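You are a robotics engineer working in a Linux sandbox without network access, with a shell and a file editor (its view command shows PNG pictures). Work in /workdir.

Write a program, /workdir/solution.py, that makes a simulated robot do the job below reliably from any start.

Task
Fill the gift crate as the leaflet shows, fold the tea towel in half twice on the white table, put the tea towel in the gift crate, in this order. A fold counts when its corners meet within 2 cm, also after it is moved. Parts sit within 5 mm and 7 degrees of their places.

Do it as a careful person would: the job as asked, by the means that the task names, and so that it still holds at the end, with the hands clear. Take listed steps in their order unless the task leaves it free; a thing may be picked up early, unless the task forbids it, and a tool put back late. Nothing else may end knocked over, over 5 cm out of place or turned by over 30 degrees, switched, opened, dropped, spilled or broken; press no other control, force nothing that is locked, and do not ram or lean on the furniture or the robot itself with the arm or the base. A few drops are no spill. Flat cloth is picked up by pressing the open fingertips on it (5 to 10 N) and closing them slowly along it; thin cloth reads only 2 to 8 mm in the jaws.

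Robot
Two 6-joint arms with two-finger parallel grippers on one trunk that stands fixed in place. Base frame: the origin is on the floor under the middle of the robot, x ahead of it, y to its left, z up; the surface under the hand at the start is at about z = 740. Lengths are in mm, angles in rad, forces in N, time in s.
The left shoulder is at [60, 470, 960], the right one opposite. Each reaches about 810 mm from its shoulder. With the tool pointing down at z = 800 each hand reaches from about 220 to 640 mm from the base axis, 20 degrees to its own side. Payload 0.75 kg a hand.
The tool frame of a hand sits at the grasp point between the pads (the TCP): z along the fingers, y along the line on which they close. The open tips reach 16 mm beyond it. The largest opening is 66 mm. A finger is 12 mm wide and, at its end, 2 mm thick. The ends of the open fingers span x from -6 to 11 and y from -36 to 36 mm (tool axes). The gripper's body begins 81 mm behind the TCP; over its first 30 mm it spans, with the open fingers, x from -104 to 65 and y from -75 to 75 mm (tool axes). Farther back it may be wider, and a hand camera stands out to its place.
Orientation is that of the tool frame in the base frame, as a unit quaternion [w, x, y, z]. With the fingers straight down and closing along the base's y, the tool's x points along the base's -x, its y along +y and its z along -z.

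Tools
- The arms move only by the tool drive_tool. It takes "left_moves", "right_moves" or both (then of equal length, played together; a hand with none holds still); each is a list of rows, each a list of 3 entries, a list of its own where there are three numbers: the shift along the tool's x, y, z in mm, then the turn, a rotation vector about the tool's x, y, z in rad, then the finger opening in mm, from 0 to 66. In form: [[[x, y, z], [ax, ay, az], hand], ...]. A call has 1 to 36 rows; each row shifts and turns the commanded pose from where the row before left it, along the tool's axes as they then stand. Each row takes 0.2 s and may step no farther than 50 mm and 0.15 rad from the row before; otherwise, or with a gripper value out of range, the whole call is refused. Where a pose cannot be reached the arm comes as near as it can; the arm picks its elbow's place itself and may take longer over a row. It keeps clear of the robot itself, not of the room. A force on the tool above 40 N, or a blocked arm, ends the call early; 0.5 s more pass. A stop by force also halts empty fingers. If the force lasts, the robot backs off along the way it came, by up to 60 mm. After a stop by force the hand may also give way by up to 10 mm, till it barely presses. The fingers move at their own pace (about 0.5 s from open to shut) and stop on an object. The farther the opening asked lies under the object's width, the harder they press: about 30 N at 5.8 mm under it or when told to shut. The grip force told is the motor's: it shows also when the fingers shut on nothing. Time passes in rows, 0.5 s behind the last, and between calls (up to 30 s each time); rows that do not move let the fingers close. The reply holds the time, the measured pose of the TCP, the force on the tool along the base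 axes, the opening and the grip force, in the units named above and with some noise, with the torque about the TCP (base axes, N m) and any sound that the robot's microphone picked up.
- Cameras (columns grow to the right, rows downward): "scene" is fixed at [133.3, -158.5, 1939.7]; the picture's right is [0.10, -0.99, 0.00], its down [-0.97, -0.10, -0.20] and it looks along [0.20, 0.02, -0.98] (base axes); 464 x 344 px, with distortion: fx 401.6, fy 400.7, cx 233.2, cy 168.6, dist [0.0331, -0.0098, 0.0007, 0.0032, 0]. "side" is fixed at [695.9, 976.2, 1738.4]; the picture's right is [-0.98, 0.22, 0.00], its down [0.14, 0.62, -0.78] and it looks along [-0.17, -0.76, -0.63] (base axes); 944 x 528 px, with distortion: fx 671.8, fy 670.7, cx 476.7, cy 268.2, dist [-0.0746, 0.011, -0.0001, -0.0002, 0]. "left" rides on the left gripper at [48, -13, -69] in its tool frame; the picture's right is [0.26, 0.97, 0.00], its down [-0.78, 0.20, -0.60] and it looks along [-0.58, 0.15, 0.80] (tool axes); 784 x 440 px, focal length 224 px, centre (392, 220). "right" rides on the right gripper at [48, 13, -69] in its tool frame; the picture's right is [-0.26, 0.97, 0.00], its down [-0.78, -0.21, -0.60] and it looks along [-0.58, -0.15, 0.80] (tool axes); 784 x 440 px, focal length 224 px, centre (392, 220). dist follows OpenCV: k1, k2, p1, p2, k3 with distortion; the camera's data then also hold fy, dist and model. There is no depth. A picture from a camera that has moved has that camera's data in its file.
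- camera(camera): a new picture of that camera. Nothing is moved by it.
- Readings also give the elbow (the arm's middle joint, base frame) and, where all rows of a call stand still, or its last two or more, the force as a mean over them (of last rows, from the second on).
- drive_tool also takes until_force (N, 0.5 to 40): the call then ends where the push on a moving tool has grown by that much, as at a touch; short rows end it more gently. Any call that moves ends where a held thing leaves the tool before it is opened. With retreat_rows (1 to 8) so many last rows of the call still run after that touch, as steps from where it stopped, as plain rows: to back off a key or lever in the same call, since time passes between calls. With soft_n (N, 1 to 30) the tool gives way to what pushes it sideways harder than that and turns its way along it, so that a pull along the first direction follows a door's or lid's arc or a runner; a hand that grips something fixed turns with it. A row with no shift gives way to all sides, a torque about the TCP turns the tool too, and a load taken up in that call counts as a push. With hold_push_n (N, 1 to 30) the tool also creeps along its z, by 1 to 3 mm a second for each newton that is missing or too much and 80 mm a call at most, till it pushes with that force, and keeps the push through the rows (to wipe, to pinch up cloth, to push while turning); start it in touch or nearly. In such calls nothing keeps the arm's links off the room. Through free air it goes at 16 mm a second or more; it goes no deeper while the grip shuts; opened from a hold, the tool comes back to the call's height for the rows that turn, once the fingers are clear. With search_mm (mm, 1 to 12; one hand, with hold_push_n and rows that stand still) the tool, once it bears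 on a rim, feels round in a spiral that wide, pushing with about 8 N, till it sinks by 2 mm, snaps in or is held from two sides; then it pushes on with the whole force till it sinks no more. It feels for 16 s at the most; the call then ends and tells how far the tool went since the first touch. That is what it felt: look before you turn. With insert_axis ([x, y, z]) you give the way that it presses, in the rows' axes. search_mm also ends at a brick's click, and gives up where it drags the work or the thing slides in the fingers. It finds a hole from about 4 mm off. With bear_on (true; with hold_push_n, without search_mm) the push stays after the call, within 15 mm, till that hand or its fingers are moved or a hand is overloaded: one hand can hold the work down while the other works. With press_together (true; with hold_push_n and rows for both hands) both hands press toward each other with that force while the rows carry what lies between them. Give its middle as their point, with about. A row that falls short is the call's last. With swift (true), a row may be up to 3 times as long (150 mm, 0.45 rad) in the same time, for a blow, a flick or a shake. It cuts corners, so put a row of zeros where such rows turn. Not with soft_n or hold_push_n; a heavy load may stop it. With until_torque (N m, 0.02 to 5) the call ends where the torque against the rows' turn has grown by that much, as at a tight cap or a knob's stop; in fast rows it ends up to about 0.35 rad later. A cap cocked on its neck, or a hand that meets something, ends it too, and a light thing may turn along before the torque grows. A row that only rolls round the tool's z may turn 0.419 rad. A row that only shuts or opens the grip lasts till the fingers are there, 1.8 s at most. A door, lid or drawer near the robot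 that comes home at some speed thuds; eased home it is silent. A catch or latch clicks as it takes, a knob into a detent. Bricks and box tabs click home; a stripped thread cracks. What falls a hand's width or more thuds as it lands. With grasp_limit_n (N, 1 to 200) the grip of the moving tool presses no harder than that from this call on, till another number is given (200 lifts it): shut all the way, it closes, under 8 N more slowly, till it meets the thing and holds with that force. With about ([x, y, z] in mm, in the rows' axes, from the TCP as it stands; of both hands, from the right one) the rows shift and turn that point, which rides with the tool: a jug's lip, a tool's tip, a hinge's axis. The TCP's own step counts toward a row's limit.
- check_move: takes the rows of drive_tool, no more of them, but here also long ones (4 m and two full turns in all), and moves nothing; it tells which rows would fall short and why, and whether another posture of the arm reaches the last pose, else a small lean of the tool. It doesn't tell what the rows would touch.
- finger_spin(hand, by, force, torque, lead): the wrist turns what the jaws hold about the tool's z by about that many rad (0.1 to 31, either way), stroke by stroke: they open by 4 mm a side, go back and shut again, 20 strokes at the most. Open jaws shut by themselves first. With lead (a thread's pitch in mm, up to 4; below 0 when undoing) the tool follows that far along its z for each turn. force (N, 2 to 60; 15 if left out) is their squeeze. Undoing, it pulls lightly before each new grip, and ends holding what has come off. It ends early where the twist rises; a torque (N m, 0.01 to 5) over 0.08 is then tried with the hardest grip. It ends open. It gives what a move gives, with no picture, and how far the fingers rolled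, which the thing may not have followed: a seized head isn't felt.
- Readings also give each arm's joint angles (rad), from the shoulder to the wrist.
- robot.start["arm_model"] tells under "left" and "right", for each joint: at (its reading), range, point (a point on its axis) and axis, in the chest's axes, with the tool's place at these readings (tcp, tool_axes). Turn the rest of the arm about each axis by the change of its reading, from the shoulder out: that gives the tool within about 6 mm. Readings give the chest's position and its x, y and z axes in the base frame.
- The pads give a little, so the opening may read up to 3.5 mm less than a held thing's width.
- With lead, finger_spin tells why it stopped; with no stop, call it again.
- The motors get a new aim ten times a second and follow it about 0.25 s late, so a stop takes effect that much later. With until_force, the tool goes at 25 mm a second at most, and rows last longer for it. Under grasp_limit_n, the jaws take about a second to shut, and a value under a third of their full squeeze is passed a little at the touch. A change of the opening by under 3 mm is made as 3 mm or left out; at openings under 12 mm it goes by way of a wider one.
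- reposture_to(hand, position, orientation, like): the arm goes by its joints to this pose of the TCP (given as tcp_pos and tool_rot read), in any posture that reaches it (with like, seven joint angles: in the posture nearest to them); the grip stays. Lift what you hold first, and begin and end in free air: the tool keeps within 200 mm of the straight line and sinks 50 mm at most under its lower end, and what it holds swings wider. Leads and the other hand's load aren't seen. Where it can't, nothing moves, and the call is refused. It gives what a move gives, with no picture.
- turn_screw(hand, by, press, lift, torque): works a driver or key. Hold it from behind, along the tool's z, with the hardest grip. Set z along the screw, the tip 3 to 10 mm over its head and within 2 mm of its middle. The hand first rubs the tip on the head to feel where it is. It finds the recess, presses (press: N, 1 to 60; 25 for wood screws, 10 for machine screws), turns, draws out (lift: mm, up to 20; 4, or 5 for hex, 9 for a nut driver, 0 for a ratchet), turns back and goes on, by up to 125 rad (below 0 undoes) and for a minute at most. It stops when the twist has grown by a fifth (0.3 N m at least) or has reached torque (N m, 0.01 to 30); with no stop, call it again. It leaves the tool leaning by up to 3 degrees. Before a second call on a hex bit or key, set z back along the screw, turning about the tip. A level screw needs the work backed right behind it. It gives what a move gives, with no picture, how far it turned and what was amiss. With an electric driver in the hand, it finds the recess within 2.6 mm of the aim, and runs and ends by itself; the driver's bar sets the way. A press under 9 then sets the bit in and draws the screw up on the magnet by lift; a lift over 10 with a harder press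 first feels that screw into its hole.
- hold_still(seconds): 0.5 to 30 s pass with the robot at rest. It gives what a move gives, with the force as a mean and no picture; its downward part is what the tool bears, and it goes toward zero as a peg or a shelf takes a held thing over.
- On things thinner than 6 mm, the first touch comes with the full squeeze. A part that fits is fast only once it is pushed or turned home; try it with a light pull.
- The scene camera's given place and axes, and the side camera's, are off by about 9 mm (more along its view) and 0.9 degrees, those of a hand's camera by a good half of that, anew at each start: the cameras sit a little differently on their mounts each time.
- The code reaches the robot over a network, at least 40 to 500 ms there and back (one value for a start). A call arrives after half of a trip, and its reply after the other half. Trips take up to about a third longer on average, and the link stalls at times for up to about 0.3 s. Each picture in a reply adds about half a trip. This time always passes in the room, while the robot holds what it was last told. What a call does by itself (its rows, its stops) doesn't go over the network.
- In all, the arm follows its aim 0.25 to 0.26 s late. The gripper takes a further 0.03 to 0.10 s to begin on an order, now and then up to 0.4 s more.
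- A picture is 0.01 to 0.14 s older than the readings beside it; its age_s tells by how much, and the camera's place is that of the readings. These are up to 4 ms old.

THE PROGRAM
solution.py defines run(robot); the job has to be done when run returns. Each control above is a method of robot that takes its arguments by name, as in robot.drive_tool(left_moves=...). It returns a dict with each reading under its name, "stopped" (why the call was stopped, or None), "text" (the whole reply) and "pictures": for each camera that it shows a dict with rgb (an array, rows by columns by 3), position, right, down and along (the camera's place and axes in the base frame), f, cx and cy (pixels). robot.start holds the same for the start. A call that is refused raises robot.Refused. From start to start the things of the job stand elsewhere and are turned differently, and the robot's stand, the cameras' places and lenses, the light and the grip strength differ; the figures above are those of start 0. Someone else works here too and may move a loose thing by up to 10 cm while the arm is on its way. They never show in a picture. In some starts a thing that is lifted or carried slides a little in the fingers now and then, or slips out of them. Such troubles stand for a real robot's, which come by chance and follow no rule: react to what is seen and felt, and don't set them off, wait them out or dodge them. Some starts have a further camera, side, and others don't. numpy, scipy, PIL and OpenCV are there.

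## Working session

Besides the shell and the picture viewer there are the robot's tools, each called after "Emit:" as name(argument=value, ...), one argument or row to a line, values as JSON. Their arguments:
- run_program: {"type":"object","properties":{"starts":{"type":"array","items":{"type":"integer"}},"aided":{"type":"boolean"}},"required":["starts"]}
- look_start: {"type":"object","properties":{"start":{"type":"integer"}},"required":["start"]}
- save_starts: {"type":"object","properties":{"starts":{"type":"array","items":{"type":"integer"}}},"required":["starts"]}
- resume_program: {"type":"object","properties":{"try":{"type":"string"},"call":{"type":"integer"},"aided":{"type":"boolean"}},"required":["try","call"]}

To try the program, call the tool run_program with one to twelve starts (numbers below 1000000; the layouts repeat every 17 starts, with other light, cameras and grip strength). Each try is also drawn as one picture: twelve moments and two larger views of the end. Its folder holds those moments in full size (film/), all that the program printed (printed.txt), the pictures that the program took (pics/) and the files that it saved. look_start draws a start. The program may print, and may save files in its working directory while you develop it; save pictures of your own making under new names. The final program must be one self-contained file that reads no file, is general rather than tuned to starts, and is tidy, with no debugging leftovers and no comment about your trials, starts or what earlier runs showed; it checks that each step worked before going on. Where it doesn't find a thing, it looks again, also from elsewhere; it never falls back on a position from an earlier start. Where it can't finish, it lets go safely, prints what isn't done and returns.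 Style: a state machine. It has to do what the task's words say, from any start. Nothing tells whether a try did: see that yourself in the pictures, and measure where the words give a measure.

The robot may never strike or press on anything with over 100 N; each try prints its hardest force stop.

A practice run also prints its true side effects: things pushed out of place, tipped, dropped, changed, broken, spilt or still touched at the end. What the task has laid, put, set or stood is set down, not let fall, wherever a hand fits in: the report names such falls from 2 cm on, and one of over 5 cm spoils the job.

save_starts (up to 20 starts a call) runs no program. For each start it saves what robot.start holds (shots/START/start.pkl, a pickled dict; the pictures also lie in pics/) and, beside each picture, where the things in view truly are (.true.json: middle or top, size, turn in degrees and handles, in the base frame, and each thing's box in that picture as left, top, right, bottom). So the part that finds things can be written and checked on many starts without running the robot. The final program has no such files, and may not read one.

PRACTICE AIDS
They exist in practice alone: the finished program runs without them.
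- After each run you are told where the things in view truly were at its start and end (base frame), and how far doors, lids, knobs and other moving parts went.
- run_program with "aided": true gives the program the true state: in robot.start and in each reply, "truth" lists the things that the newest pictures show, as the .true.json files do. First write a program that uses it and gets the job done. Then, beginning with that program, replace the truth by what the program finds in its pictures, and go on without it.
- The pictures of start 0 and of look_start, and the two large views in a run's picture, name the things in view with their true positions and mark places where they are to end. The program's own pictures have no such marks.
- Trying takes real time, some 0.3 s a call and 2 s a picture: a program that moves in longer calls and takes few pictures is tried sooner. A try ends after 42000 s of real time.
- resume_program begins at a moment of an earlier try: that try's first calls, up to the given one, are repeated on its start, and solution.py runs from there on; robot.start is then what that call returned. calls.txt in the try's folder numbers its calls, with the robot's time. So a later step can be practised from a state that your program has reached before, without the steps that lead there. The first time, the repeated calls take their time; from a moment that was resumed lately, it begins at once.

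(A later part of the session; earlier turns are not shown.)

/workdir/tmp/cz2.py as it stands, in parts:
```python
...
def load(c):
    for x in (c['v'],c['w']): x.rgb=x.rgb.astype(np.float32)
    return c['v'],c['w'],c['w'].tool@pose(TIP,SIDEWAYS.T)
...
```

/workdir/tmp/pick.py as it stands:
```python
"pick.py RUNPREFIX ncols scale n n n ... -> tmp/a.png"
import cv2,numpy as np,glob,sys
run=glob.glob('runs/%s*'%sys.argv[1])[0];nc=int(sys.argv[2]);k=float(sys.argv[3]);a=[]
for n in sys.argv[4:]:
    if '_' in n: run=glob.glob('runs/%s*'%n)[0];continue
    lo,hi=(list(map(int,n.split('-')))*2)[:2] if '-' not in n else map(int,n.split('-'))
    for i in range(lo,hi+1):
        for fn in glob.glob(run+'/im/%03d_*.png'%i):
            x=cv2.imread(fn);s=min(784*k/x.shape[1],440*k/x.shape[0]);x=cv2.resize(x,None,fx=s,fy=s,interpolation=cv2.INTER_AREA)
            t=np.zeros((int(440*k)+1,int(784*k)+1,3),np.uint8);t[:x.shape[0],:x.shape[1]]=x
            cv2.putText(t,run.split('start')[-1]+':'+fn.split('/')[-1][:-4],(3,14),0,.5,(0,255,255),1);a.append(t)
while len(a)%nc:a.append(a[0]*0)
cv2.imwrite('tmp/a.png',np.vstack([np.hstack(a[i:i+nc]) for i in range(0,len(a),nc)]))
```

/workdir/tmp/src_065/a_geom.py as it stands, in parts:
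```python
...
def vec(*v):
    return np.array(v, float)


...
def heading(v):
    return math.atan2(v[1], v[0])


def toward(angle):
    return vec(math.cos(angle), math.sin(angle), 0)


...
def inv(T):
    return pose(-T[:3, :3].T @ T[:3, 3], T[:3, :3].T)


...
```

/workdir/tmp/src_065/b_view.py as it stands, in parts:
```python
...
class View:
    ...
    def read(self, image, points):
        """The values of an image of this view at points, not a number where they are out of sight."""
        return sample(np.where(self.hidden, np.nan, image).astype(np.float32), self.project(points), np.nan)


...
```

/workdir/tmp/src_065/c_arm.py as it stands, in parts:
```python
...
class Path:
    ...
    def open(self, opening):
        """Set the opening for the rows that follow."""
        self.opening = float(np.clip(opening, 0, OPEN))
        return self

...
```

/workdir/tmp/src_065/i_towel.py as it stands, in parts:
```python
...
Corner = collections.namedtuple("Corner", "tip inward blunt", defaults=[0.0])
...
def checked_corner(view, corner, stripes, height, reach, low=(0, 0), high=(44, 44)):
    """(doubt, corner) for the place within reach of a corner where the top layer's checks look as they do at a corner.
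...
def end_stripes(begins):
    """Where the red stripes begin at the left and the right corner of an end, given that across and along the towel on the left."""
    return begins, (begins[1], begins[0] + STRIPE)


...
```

```bash
cd /workdir; cat >> tmp/cz4.py <<'E'
pickle.dump([{k:c[k] for k in c if k not in 'vw'} for c in data],open('tmp/cz4.pkl','wb'))
E
python tmp/cz4.py >/dev/null; cat > tmp/cz5.py <<'E'
import pickle,numpy as np
D=[c for c in pickle.load(open('tmp/cz4.pkl','rb')) if c['r2'][0]<0.15 and c['w' if 0 else 'run'] and abs(c['fin'][1][1]-c['fin'][2][1])<11 and not (c['run']=='063:415')]
print(len(D))
def reg(y,**X):
    A=np.c_[np.array(list(X.values())).T,np.ones(len(y))];b=np.linalg.lstsq(A,y,rcond=None)[0];r=y-A@b
    se=np.sqrt(np.diag(np.linalg.inv(A.T@A)))*r.std()
    print(' '.join('%s %.2f(%.2f)'%(k,v,s) for k,v,s in zip(list(X)+['c'],b,se)),'| sd %.1f from %.1f max %.0f'%(r.std(),y.std(),abs(r).max()));return r
g=lambda f:np.array([f(c) for c in D],float)
fx,fy,fz=g(lambda c:c['f']).T;ux,uy=g(lambda c:c['ux'])-30,g(lambda c:c['uy'])+32;x,y,t=(g(lambda c:c['r2'][1:])-(28,31,-.1)).T
z4=g(lambda c:c['fin'][2][2]);mx=g(lambda c:c['m'][1])-28;my=g(lambda c:c['m'][2])+28
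sx,sy=g(lambda c:c['set'][0][:2]).T
print('y');reg(fy,uy=uy);reg(fy,uy=uy,y=y);reg(fy,uy=uy,y=y,x=x);reg(fy,uy=uy,y=y,x=x,t=t);r=reg(fy,uy=uy,y=y,x=x,t=t,sy=sy);reg(fy,uy=uy,y=y,x=x,t=t,sy=sy,mx=mx,ux=ux)
print('y gain 1');reg(fy-uy,y=y);reg(fy-uy,y=y,x=x);reg(fy-uy,y=y,x=x,t=t);reg(fy-uy,y=y,x=x,t=t,mx=mx);reg(fy-uy,y=y,mx=mx)
print('x');reg(fx,ux=ux);reg(fx,ux=ux,x=x);reg(fx,ux=ux,x=x,y=y,t=t);reg(fx,ux=ux,x=x,y=y,t=t,sx=sx);reg(fx,ux=ux,x=x,y=y,t=t,sx=sx,uy=uy);reg(fx,x=x,fy=fy,ux=ux,sx=sx)
print('x gain -1');reg(fx+ux,x=x);reg(fx+ux,x=x,y=y);reg(fx+ux,x=x,y=y,sx=sx)
print('z');reg(z4,fy=fy);reg(z4,fy=fy,x=x,y=y,uy=uy,t=t);reg(z4,x=x,y=y,uy=uy,t=t,ux=ux)
print(np.c_[fx,fy,z4].mean(0),np.c_[fx,fy,z4].std(0))
E
python tmp/cz5.py
```

```text
48
y
uy 1.04(0.17) c 0.50(0.92) | sd 6.2 from 8.2 max 17Traceback (most recent call last):
  File "/workdir/tmp/cz5.py", line 12, in <module>
    print('y');reg(fy,uy=uy);reg(fy,uy=uy,y=y);reg(fy,uy=uy,y=y,x=x);reg(fy,uy=uy,y=y,x=x,t=t);r=reg(fy,uy=uy,y=y,x=x,t=t,sy=sy);reg(fy,uy=uy,y=y,x=x,t=t,sy=sy,mx=mx,ux=ux)
                             ~~~^^^^^^^^^^^^^^
TypeError: reg() got multiple values for argument 'y'
```

```bash
cd /workdir; sed -i 's/def reg(y,\*\*X):/def reg(y,\/,**X):/' tmp/cz5.py; python tmp/cz5.py
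```

```text
48
y
uy 1.04(0.17) c 0.50(0.92) | sd 6.2 from 8.2 max 17
uy 1.08(0.13) y 0.99(0.17) c 0.48(0.70) | sd 4.7 from 8.2 max 12
uy 0.96(0.14) y 0.80(0.18) x -0.35(0.17) c 0.67(0.68) | sd 4.5 from 8.2 max 14
uy 0.94(0.13) y 0.75(0.17) x -0.17(0.17) t -29.17(11.30) c 0.99(0.65) | sd 4.2 from 8.2 max 13
uy 0.91(0.09) y 0.68(0.12) x -0.15(0.12) t -30.62(7.91) sy -0.95(0.13) c 0.29(0.46) | sd 2.9 from 8.2 max 6
uy 0.96(0.09) y 0.74(0.13) x -0.30(0.15) t -34.98(8.17) sy -0.91(0.13) mx 0.20(nan) ux 0.16(nan) c 0.12(0.46) | sd 2.9 from 8.2 max 7
y gain 1
y 0.98(0.17) c 0.59(0.68) | sd 4.7 from 6.2 max 12
y 0.81(0.18) x -0.33(0.15) c 0.62(0.65) | sd 4.5 from 6.2 max 14
y 0.77(0.17) x -0.14(0.16) t -28.81(11.30) c 0.90(0.62) | sd 4.2 from 6.2 max 13
y 0.85(0.17) x -0.43(0.21) t -36.68(11.51) mx 0.56(0.27) c 0.70(0.60) | sd 4.0 from 6.2 max 12
y 0.89(0.19) mx -0.19(0.20) c 0.69(0.68) | sd 4.7 from 6.2 max 12
x
ux 0.84(0.27) c -0.97(0.87) | sd 5.9 from 6.5 max 15
ux -0.13(0.42) x 0.81(0.29) c -0.62(0.81) | sd 5.5 from 6.5 max 15
ux -0.36(0.46) x 0.76(0.28) y -0.20(0.22) t 12.97(15.41) c -0.65(0.81) | sd 5.4 from 6.5 max 15
ux -0.51(0.43) x 0.80(0.26) y -0.03(0.22) t 14.65(14.34) sx -0.55(0.20) c 1.05(0.97) | sd 5.0 from 6.5 max 12
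ux -0.99(0.39) x 0.74(0.23) y -0.28(0.20) t 16.76(12.38) sx -0.54(0.17) uy -0.56(0.14) c 1.99(0.87) | sd 4.3 from 6.5 max 13
x 0.46(0.20) fy -0.56(0.08) ux -0.68(0.29) sx -0.39(0.14) c 1.93(0.70) | sd 3.6 from 6.5 max 12
x gain -1
x 1.28(0.18) c -0.28(0.83) | sd 5.7 from 8.3 max 16
x 1.16(0.19) y -0.30(0.22) c -0.27(0.81) | sd 5.6 from 8.3 max 16
x 1.13(0.18) y -0.10(0.22) sx -0.58(0.21) c 1.47(0.98) | sd 5.2 from 8.3 max 12
z
fy -0.17(0.06) c 10.58(0.54) | sd 3.7 from 3.9 max 7
fy 0.05(0.12) x 0.11(0.14) y -0.18(0.17) uy -0.20(0.15) t 14.42(9.93) c 10.26(0.55) | sd 3.5 from 3.9 max 8
x 0.07(0.18) y -0.12(0.15) uy -0.14(0.11) t 12.02(9.88) ux 0.08(0.31) c 10.28(0.55) | sd 3.5 from 3.9 max 8
[-0.59375     1.97916667 10.25      ] [6.50853306 8.23417569 3.91311896]/workdir/tmp/cz5.py:6: RuntimeWarning: invalid value encountered in sqrt
  se=np.sqrt(np.diag(np.linalg.inv(A.T@A)))*r.std()
```

```bash
cd /workdir; grep -n "def read" -A8 src/b_view.py; grep -n "def floor_plan" -A8 src/*.py; awk -F'[][ ]' '$2>=1190' runs/065_start439/dbg.txt | cut -c1-220 | tail -20; ls runs/065_start439/film; tail -12 runs/065_start439/calls.txt | cut -c1-260; python tmp/lg.py 065_start439 1196-1210 | cut -c1-250
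```

```text
107:    def read(self, image, points):
108-        """The values of an image of this view at points, not a number where they are out of sight."""
109-        return sample(np.where(self.hidden, np.nan, image).astype(np.float32), self.project(points), np.nan)
110-
111-
112-def floor_plan(low, high, cell, z):
113-    """A level grid of points; the first index runs along x."""
114-    x, y = np.meshgrid(np.arange(low[0], high[0], cell), np.arange(low[1], high[1], cell), indexing="ij")
115-    return np.stack([x, y, np.full(x.shape, z)], -1).astype(float)
src/b_view.py:112:def floor_plan(low, high, cell, z):
src/b_view.py-113-    """A level grid of points; the first index runs along x."""
src/b_view.py-114-    x, y = np.meshgrid(np.arange(low[0], high[0], cell), np.arange(low[1], high[1], cell), indexing="ij")
src/b_view.py-115-    return np.stack([x, y, np.full(x.shape, z)], -1).astype(float)
src/b_view.py-116-
src/b_view.py-117-
src/b_view.py-118-def behind_boxes(eye, points, boxes):
src/b_view.py-119-    """Which points are covered, seen from the eye, by axis-parallel boxes (low, high corner)."""
src/b_view.py-120-    boxes = np.asarray(boxes, float)
[1191 1764s] LIFTED 0.0 [65.8, 4.8] (287, 8, 4) (289, 8, 7) (71, -18, 86) (74, -18, 64) left (2, 0, 3) right (-3, 0, 22)
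[1191 1764s] == CLAMP_CORNERS
[1191 1764s]   wedged [ 44. -24.   8.] 0.45 1.34
[1195 1771s] DROPPED [65.8, 43.8] (287, 8, 4) (290, 8, 7) (65, -29, 64) (19, -7, 12) left (3, 0, 3) right (47, -21, 52)
[1195 1771s]   wedged [ 44. -24.  12.] 0.39 1.16
[1195 1771s]   wedged [ 44. -24.  12.] 0.5 1.01
[1195 1771s]   wedged [ 44. -24.  12.] 0.54 0.99
[1195 1771s]   wedged [ 44. -24.  12.] 0.57 0.98
[1195 1771s]   wedged [ 42. -24.  12.] 0.6 0.97
[1195 1771s]   wedged [ 38. -24.  12.] 0.63 0.97
[1195 1771s]   wedged [ 34. -24.  12.] 0.65 0.99
[1195 1771s]   wedged [ 30. -24.  12.] 0.63 1.02
[1195 1771s]   wedged [ 27. -24.  12.] 0.62 1.06
[1195 1771s]   wedged [ 26. -24.  12.] 0.6 1.09
[1195 1771s]   wedged [ 26. -24.  12.] 0.65 1.05
[1197 1776s] CLAMPED [1.8, 43.8] (287, 8, 4) (290, 8, 7) (84, -39, 32) (5, -13, 26) left (3, 0, 3) right (80, -24, 6)
[1197 1776s] REJECT the fingers do not hold two flat layers left (3, 0, 3) right (80, -24, 6)
[1197 1776s] TROUBLE CLAMP_CORNERS the fingers do not hold two flat layers [('clamp_corners', 3023), ('demand', 2606)]
[1200 1776s] GIVE UP in step CLAMP_CORNERS the fingers do not hold two flat layers
00_0s.png
01_144s.png
02_320s.png
03_574s.png
04_746s.png
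05_1003s.png
06_1046s.png
07_1156s.png
08_1436s.png
09_1681s.png
10_1740s.png
11_1780s.png
1190 1763.9 s camera
1191 1764.1 s camera
1192 1765.7 s drive_tool
1193 1767.6 s drive_tool
1194 1770.6 s drive_tool
1195 1770.7 s camera
1196 1776.4 s drive_tool
1197 1776.5 s camera
1198 1776.7 s camera
1199 1776.9 s camera
1200 1777.1 s camera
1201 1780.1 s drive_tool
1196 drive_tool {'left_moves': [66.0, 66.0, 66.0, 66.0, 66.0, 66.0, 66.0, 66.0, 66.0, 66.0, 66.0, 66.0, 66.0, 66.0, 66.0, 52.0, 40.0, 30.0, 22.0, 17.0, 14.0, 14.0, 14.0, 0.0, 0.0]} -> 1776.4 None [(1.8, 32.9, [0.2, 0.2, -0.1]), (43.8, 0.1, [2.0, 3.1,
1201 drive_tool {'left_moves': [0.0, 0.0, 0.0, 0.0, 0.0, 0.0, 0.0, 0.0, 0.0, 0.0, 0.0], 'right_moves': [44.0, 44.0, 44.0, 44.0, 44.0, 44.0, 44.0, 44.0, 44.0, 44.0, 44.0], 'swift': True} -> 1780.1 None [(1.5, 33.3, [1.1, 0.4, -2.6]), (43.8, 0.1, [2.4,
```

```bash
cd /workdir; python tmp/pick.py 065_start439 3 0.66 1190-1210
```

```text
(no output)
```

View /workdir/tmp/a.png

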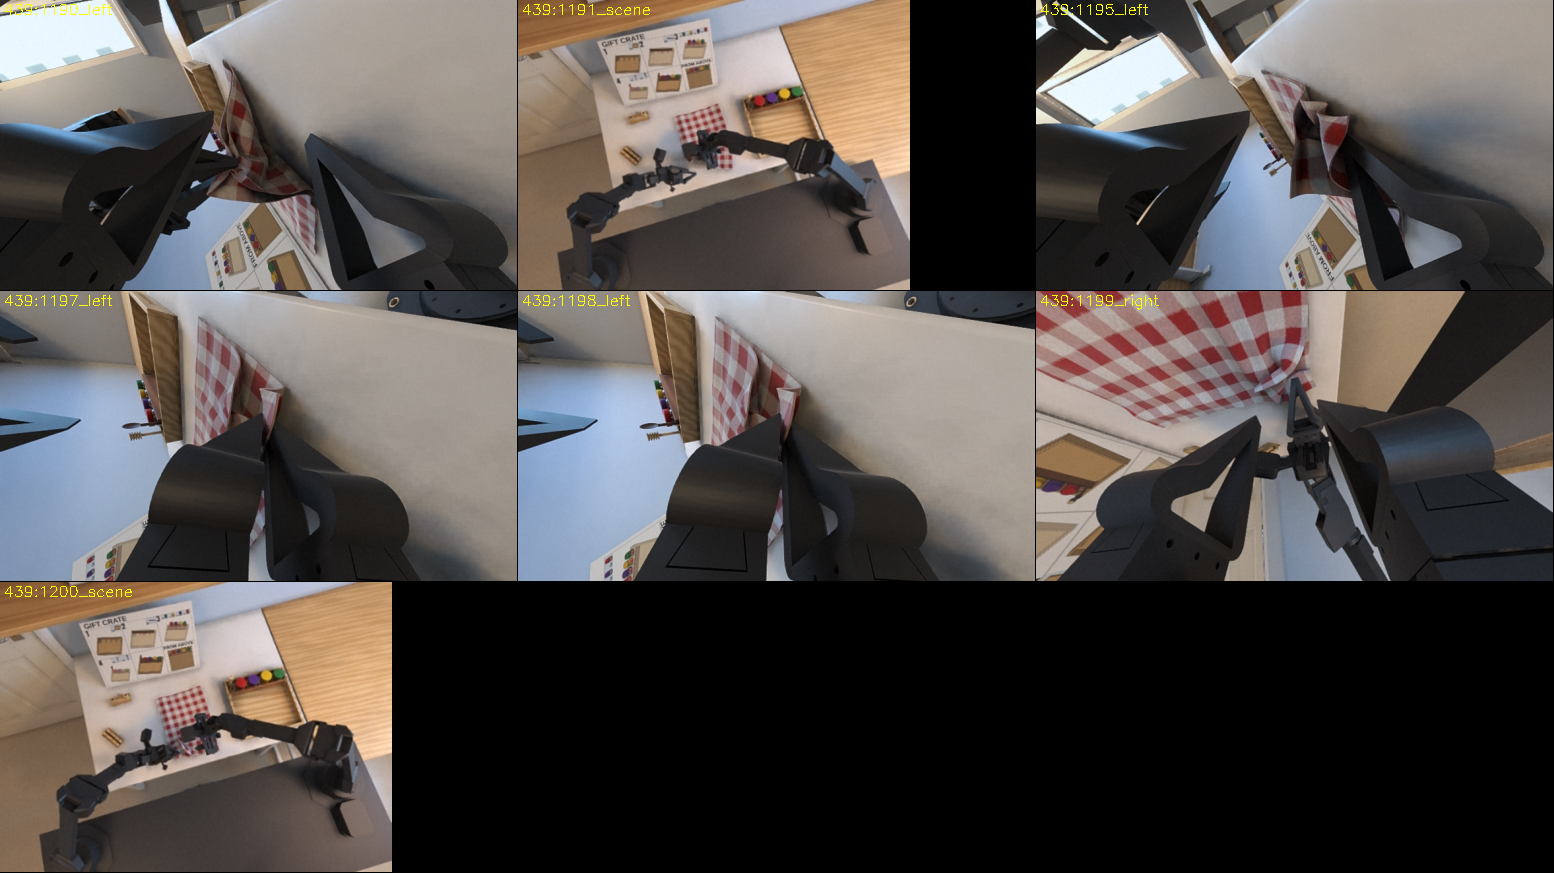

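```bash
cd /workdir; cat > tmp/cz6.py <<'E'
exec(open('tmp/cz2.py').read().split("if __name__")[0])
old={(c['run'],c['n']):c for c in pickle.load(open('tmp/cz4.pkl','rb'))}
rows=[]
for c in data:
    v,w,jaws=load(c);o=old[c['run'],c['n']]
    v.shades;local=copy.copy(v);local.T=inv(jaws)@v.T
    res=[]
    for lo,hi in (((11,16),(45,56)),((14,8),(52,56)),((20,6),(56,60))):
        d,k=checked_corner(local,Corner(vec(-25,34,0),toward(-math.pi/4-0.1)),end_stripes(c['stripes'])[1],0,13,lo,hi)
        res.append((d,-k.tip[0],k.tip[1],heading(k.inward)+math.pi/4))
    o['k']=res;rows.append(o)
    d,x,y,t=o['r2'];print(c['run'],c['n'],'ref %.2f %3.0f %3.0f %5.2f'%(d,x*math.cos(t)+y*math.sin(t),y*math.cos(t)-x*math.sin(t),t),*['| %.2f %3.0f %3.0f %5.2f'%r for r in res],'ideal %3.0f'%(o['uy']-o['f'][1]))
    v.__dict__.pop('shades',None); v.rgb=v.rgb.astype(np.uint8); w.rgb=w.rgb.astype(np.uint8)
pickle.dump(rows,open('tmp/cz6.pkl','wb'))
E
python tmp/cz6.py; cat > tmp/cz7.py <<'E'
exec(open('tmp/cz5.py').read().split("print('y')")[0].replace('cz4.pkl','cz6.pkl'))
for i in range(3):
    d,X,Y,T=g(lambda c:c['k'][i]).T;X-=25;Y-=34;T+=.1
    print(i);reg(fy-uy,Y=Y);reg(fy-uy,Y=Y,X=X);reg(fy-uy,Y=Y,X=X,T=T);reg(fy-uy,Y=Y,X=X,sy=sy);reg(fx+ux+.55*uy,X=X,Y=Y);reg(fx+ux+.55*uy,X=X,Y=Y,T=T)
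E
python tmp/cz7.py
```

```text
065:442 654 ref 0.08   7  44 -0.20 | 0.34  32  28  0.14 | 0.38  25  29  0.14 | 0.39  25  29  0.14 ideal -50
065:437 815 ref 0.11  19  38 -0.20 | 0.29  24  28 -0.02 | 0.30  20  34 -0.14 | 0.31  21  34 -0.10 ideal -42
063:415 513 ref 0.14  35  30 -0.05 | 0.40  28  25 -0.14 | 0.39  28  27 -0.14 | 0.37  31  26 -0.06 ideal -56
065:441 1145 ref 0.06  22  36 -0.10 | 0.65  23  36 -0.10 | 0.54  18  40 -0.18 | 0.43  19  38 -0.14 ideal -38
065:437 483 ref 0.06  22  30 -0.10 | 0.21  24  26 -0.02 | 0.21  20  31 -0.10 | 0.22  19  30 -0.10 ideal -36
065:445 750 ref 0.07  21  38 -0.15 | 0.31  28  25  0.10 | 0.29  22  35 -0.10 | 0.29  22  35 -0.10 ideal -36
064:416 864 ref 0.18  34  39 -0.05 | 0.42  38  38 -0.14 | 0.41  36  36 -0.02 | 0.39  35  36 -0.02 ideal -48
065:437 1114 ref 0.06  18  29 -0.10 | 0.45  14  30 -0.18 | 0.36  13  32 -0.18 | 0.30  13  32 -0.18 ideal -34
065:435 1152 ref 0.12  21  43 -0.15 | 0.44  26  28  0.14 | 0.46  21  40 -0.10 | 0.41  23  40 -0.10 ideal -41
065:445 503 ref 0.08  15  40 -0.20 | 0.34  25  25  0.10 | 0.33  18  37 -0.14 | 0.31  17  37 -0.14 ideal -37
064:423 1188 ref 0.06  18  38 -0.10 | 0.23  23  25  0.14 | 0.25  19  34 -0.02 | 0.24  19  34 -0.02 ideal -43
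065:433 570 ref 0.08  15  39 -0.15 | 0.34  23  23  0.14 | 0.34  17  35 -0.10 | 0.32  16  36 -0.10 ideal -43
064:425 948 ref 0.04  17  36 -0.20 | 0.67   9  39 -0.34 | 0.52  13  38 -0.26 | 0.43  18  36 -0.18 ideal -31
065:447 1026 ref 0.13  26  37 -0.15 | 0.55  26  40 -0.18 | 0.56  23  41 -0.18 | 0.52  23  41 -0.18 ideal -39
064:416 574 ref 0.11  38  31 -0.05 | 0.26  38  30 -0.06 | 0.22  38  30 -0.02 | 0.23  38  30 -0.02 ideal -41
063:407 751 ref 0.08  22  35 -0.10 | 0.28  26  23  0.14 | 0.29  22  34 -0.06 | 0.27  23  32 -0.02 ideal -42
063:401 748 ref 0.24  16  42 -0.15 | 0.32  30  27  0.14 | 0.42  23  35  0.02 | 0.40  23  35  0.02 ideal -34
064:430 1221 ref 0.08  23  33 -0.10 | 0.24  25  25  0.06 | 0.25  21  34 -0.10 | 0.26  23  32 -0.06 ideal -30
065:438 434 ref 0.07  27  32 -0.10 | 0.23  27  29 -0.06 | 0.20  25  32 -0.10 | 0.19  27  31 -0.06 ideal -34
063:411 481 ref 0.13  33  38 -0.10 | 0.43  33  34 -0.10 | 0.45  37  31  0.02 | 0.37  38  30  0.06 ideal -27
063:401 454 ref 0.14  23  39 -0.10 | 0.34  28  26  0.14 | 0.35  27  29  0.10 | 0.43  28  29  0.10 ideal -32
063:403 447 ref 0.07  16  35 -0.10 | 0.21  18  27  0.02 | 0.20  16  32 -0.06 | 0.19  16  32 -0.06 ideal -34
064:425 511 ref 0.13  29  29 -0.05 | 0.32  26  31 -0.10 | 0.31  28  29 -0.02 | 0.36  28  29 -0.02 ideal -31
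064:417 1121 ref 0.11  27  26 -0.10 | 0.17  28  24 -0.06 | 0.13  27  25 -0.06 | 0.14  27  24 -0.02 ideal -27
064:432 424 ref 0.06  26  30 -0.05 | 0.26  29  23  0.10 | 0.23  25  29 -0.02 | 0.23  25  29 -0.02 ideal -32
065:447 538 ref 0.05  22  28 -0.05 | 0.48  20  26 -0.06 | 0.37  17  30 -0.14 | 0.31  18  29 -0.10 ideal -32
064:423 656 ref 0.07  29  31 -0.10 | 0.26  28  28 -0.06 | 0.23  27  30 -0.06 | 0.26  28  30 -0.06 ideal -32
064:419 633 ref 0.18  39  39 -0.05 | 0.23  11  28  0.14 | 0.25  11  29  0.14 | 0.24  11  30  0.14 ideal -39
064:426 818 ref 0.07  21  36 -0.10 | 0.74  21  36 -0.10 | 0.66  10  41 -0.26 | 0.60  13  39 -0.18 ideal -35
065:435 1706 ref 0.04  16  34 -0.10 | 0.30  18  32 -0.06 | 0.42  17  34 -0.10 | 0.37  19  32 -0.02 ideal -35
065:444 705 ref 0.03  31  31 -0.05 | 0.56  30  30 -0.06 | 0.46  29  31 -0.06 | 0.35  29  31 -0.06 ideal -32
065:438 718 ref 0.07  28  33 -0.10 | 0.52  28  32 -0.10 | 0.56  23  35 -0.14 | 0.49  25  35 -0.14 ideal -36
063:414 522 ref 0.08  30  34 -0.15 | 0.25  32  30 -0.10 | 0.25  29  31 -0.10 | 0.29  30  30 -0.06 ideal -30
064:421 534 ref 0.22  46  17  0.30 | 0.37  38  27  0.02 | 0.35  37  26  0.10 | 0.40  37  27  0.10 ideal -26
064:431 947 ref 0.11  32  39  0.00 | 0.50  17  17 -0.34 | 0.62  12  33  0.14 | 0.57  35  32  0.10 ideal -28
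063:402 868 ref 0.10  35  26  0.00 | 0.22  33  26 -0.02 | 0.19  31  27 -0.02 | 0.23  34  26  0.02 ideal -26
065:439 409 ref 0.05  27  32 -0.05 | 0.20  33  26  0.06 | 0.17  29  31 -0.02 | 0.15  30  29  0.02 ideal -27
063:405 579 ref 0.07  25  33 -0.10 | 0.27  24  28 -0.02 | 0.25  23  33 -0.10 | 0.22  23  33 -0.10 ideal -31
065:441 610 ref 0.04  23  34 -0.10 | 0.60  23  33 -0.10 | 0.48  20  35 -0.14 | 0.41  21  35 -0.14 ideal -29
065:449 1093 ref 0.05  30  36 -0.10 | 0.49  30  36 -0.10 | 0.45  28  37 -0.10 | 0.39  29  37 -0.10 ideal -38
063:402 479 ref 0.06  26  33 -0.10 | 0.30  29  25  0.06 | 0.27  26  31 -0.06 | 0.29  25  31 -0.06 ideal -29
063:404 461 ref 0.05  25  30 -0.10 | 0.19  29  24  0.02 | 0.15  26  28 -0.06 | 0.17  27  27 -0.02 ideal -28
064:430 536 ref 0.13  34  35 -0.05 | 0.33  35  33 -0.06 | 0.27  35  33 -0.02 | 0.26  34  33 -0.02 ideal -33
064:419 1067 ref 0.10  32  25 -0.05 | 0.17  33  22  0.02 | 0.13  30  23 -0.02 | 0.18  31  22  0.02 ideal -26
064:421 1062 ref 0.12  37  21  0.05 | 0.16  36  24  0.02 | 0.16  34  23  0.02 | 0.21  33  23  0.02 ideal -19
065:440 488 ref 0.09  22  31 -0.20 | 0.44  21  28 -0.18 | 0.36  18  30 -0.22 | 0.28  19  31 -0.22 ideal -23
065:438 968 ref 0.04  29  35 -0.05 | 0.37  17  40 -0.34 | 0.38  27  34 -0.10 | 0.28  27  35 -0.10 ideal -33
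065:439 698 ref 0.05  32  30  0.00 | 0.42  17  39 -0.34 | 0.44  29  32 -0.06 | 0.31  29  33 -0.06 ideal -32
065:440 874 ref 0.09  32  29 -0.05 | 0.49  31  27 -0.06 | 0.41  28  30 -0.10 | 0.36  28  30 -0.10 ideal -29
064:429 735 ref 0.05  27  34 -0.05 | 0.46  30  32 -0.02 | 0.42  28  34 -0.02 | 0.35  28  34 -0.02 ideal -32
065:440 1100 ref 0.05  26  35 -0.15 | 0.49  29  33 -0.10 | 0.43  27  34 -0.10 | 0.36  26  35 -0.14 ideal -31
065:445 1088 ref 0.05  25  32 -0.20 | 0.56  29  28 -0.14 | 0.47  26  31 -0.18 | 0.36  26  31 -0.18 ideal -25
065:449 720 ref 0.03  23  35 -0.10 | 0.61  24  33 -0.06 | 0.50  19  37 -0.14 | 0.39  19  37 -0.14 ideal -32
064:417 711 ref 0.02  27  36 -0.10 | 0.48  29  33 -0.06 | 0.42  28  35 -0.06 | 0.34  27  35 -0.06 ideal -31
064:430 940 ref 0.07  31  30  0.00 | 0.19  35  25  0.10 | 0.18  31  29  0.02 | 0.19  30  30  0.02 ideal -22
064:431 475 ref 0.10  34  27  0.10 | 0.34  31  25  0.10 | 0.38  29  28  0.06 | 0.35  30  29  0.06 ideal -20
063:406 574 ref 0.16  11  49 -0.20 | 0.41  16  18 -0.26 | 0.45  40  25 -0.34 | 0.44  41  29 -0.34 ideal -24
063:405 982 ref 0.19  30  34  0.15 | 0.44  16  18 -0.26 | 0.62  16  18 -0.26 | 0.67  18  37 -0.06 ideal -19
48
0
Y 0.19(0.18) c 1.58(1.33) | sd 6.1 from 6.2 max 17
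Y 0.13(0.19) X -0.14(0.15) c 1.45(1.33) | sd 6.1 from 6.2 max 18
Y 0.54(0.19) X -0.42(0.15) T 33.96(8.20) c 1.87(1.14) | sd 5.2 from 6.2 max 14
Y 0.20(0.15) X -0.20(0.12) sy -1.15(0.22) c 1.00(1.07) | sd 4.9 from 6.2 max 12
X 0.50(0.17) Y -0.08(0.21) c -0.43(1.43) | sd 6.5 from 7.2 max 27
X 0.77(0.17) Y -0.48(0.21) T -32.54(9.13) c -0.83(1.28) | sd 5.8 from 7.2 max 23
1
Y 0.80(0.20) c 1.95(0.84) | sd 5.3 from 6.2 max 20
Y 0.81(0.24) X 0.00(0.15) c 1.96(0.93) | sd 5.3 from 6.2 max 20
Y 1.01(0.24) X -0.09(0.15) T 23.89(10.81) c 1.59(0.91) | sd 5.1 from 6.2 max 15
Y 0.81(0.18) X -0.04(0.11) sy -1.11(0.18) c 1.03(0.71) | sd 4.0 from 6.2 max 14
X 0.54(0.16) Y -0.32(0.26) c 0.76(1.03) | sd 5.9 from 7.2 max 26
X 0.62(0.17) Y -0.49(0.27) T -19.61(12.21) c 1.07(1.02) | sd 5.7 from 7.2 max 22
2
Y 0.80(0.20) c 2.20(0.87) | sd 5.3 from 6.2 max 19
Y 0.69(0.23) X -0.15(0.15) c 1.94(0.90) | sd 5.3 from 6.2 max 19
Y 0.98(0.22) X -0.41(0.16) T 41.82(12.30) c 0.88(0.87) | sd 4.7 from 6.2 max 14
Y 0.74(0.17) X -0.16(0.11) sy -1.12(0.18) c 1.15(0.67) | sd 3.9 from 6.2 max 13
X 0.63(0.17) Y -0.28(0.25) c 0.21(0.99) | sd 5.8 from 7.2 max 25
X 0.93(0.17) Y -0.61(0.24) T -48.04(13.38) c 1.43(0.94) | sd 5.2 from 7.2 max 17
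```

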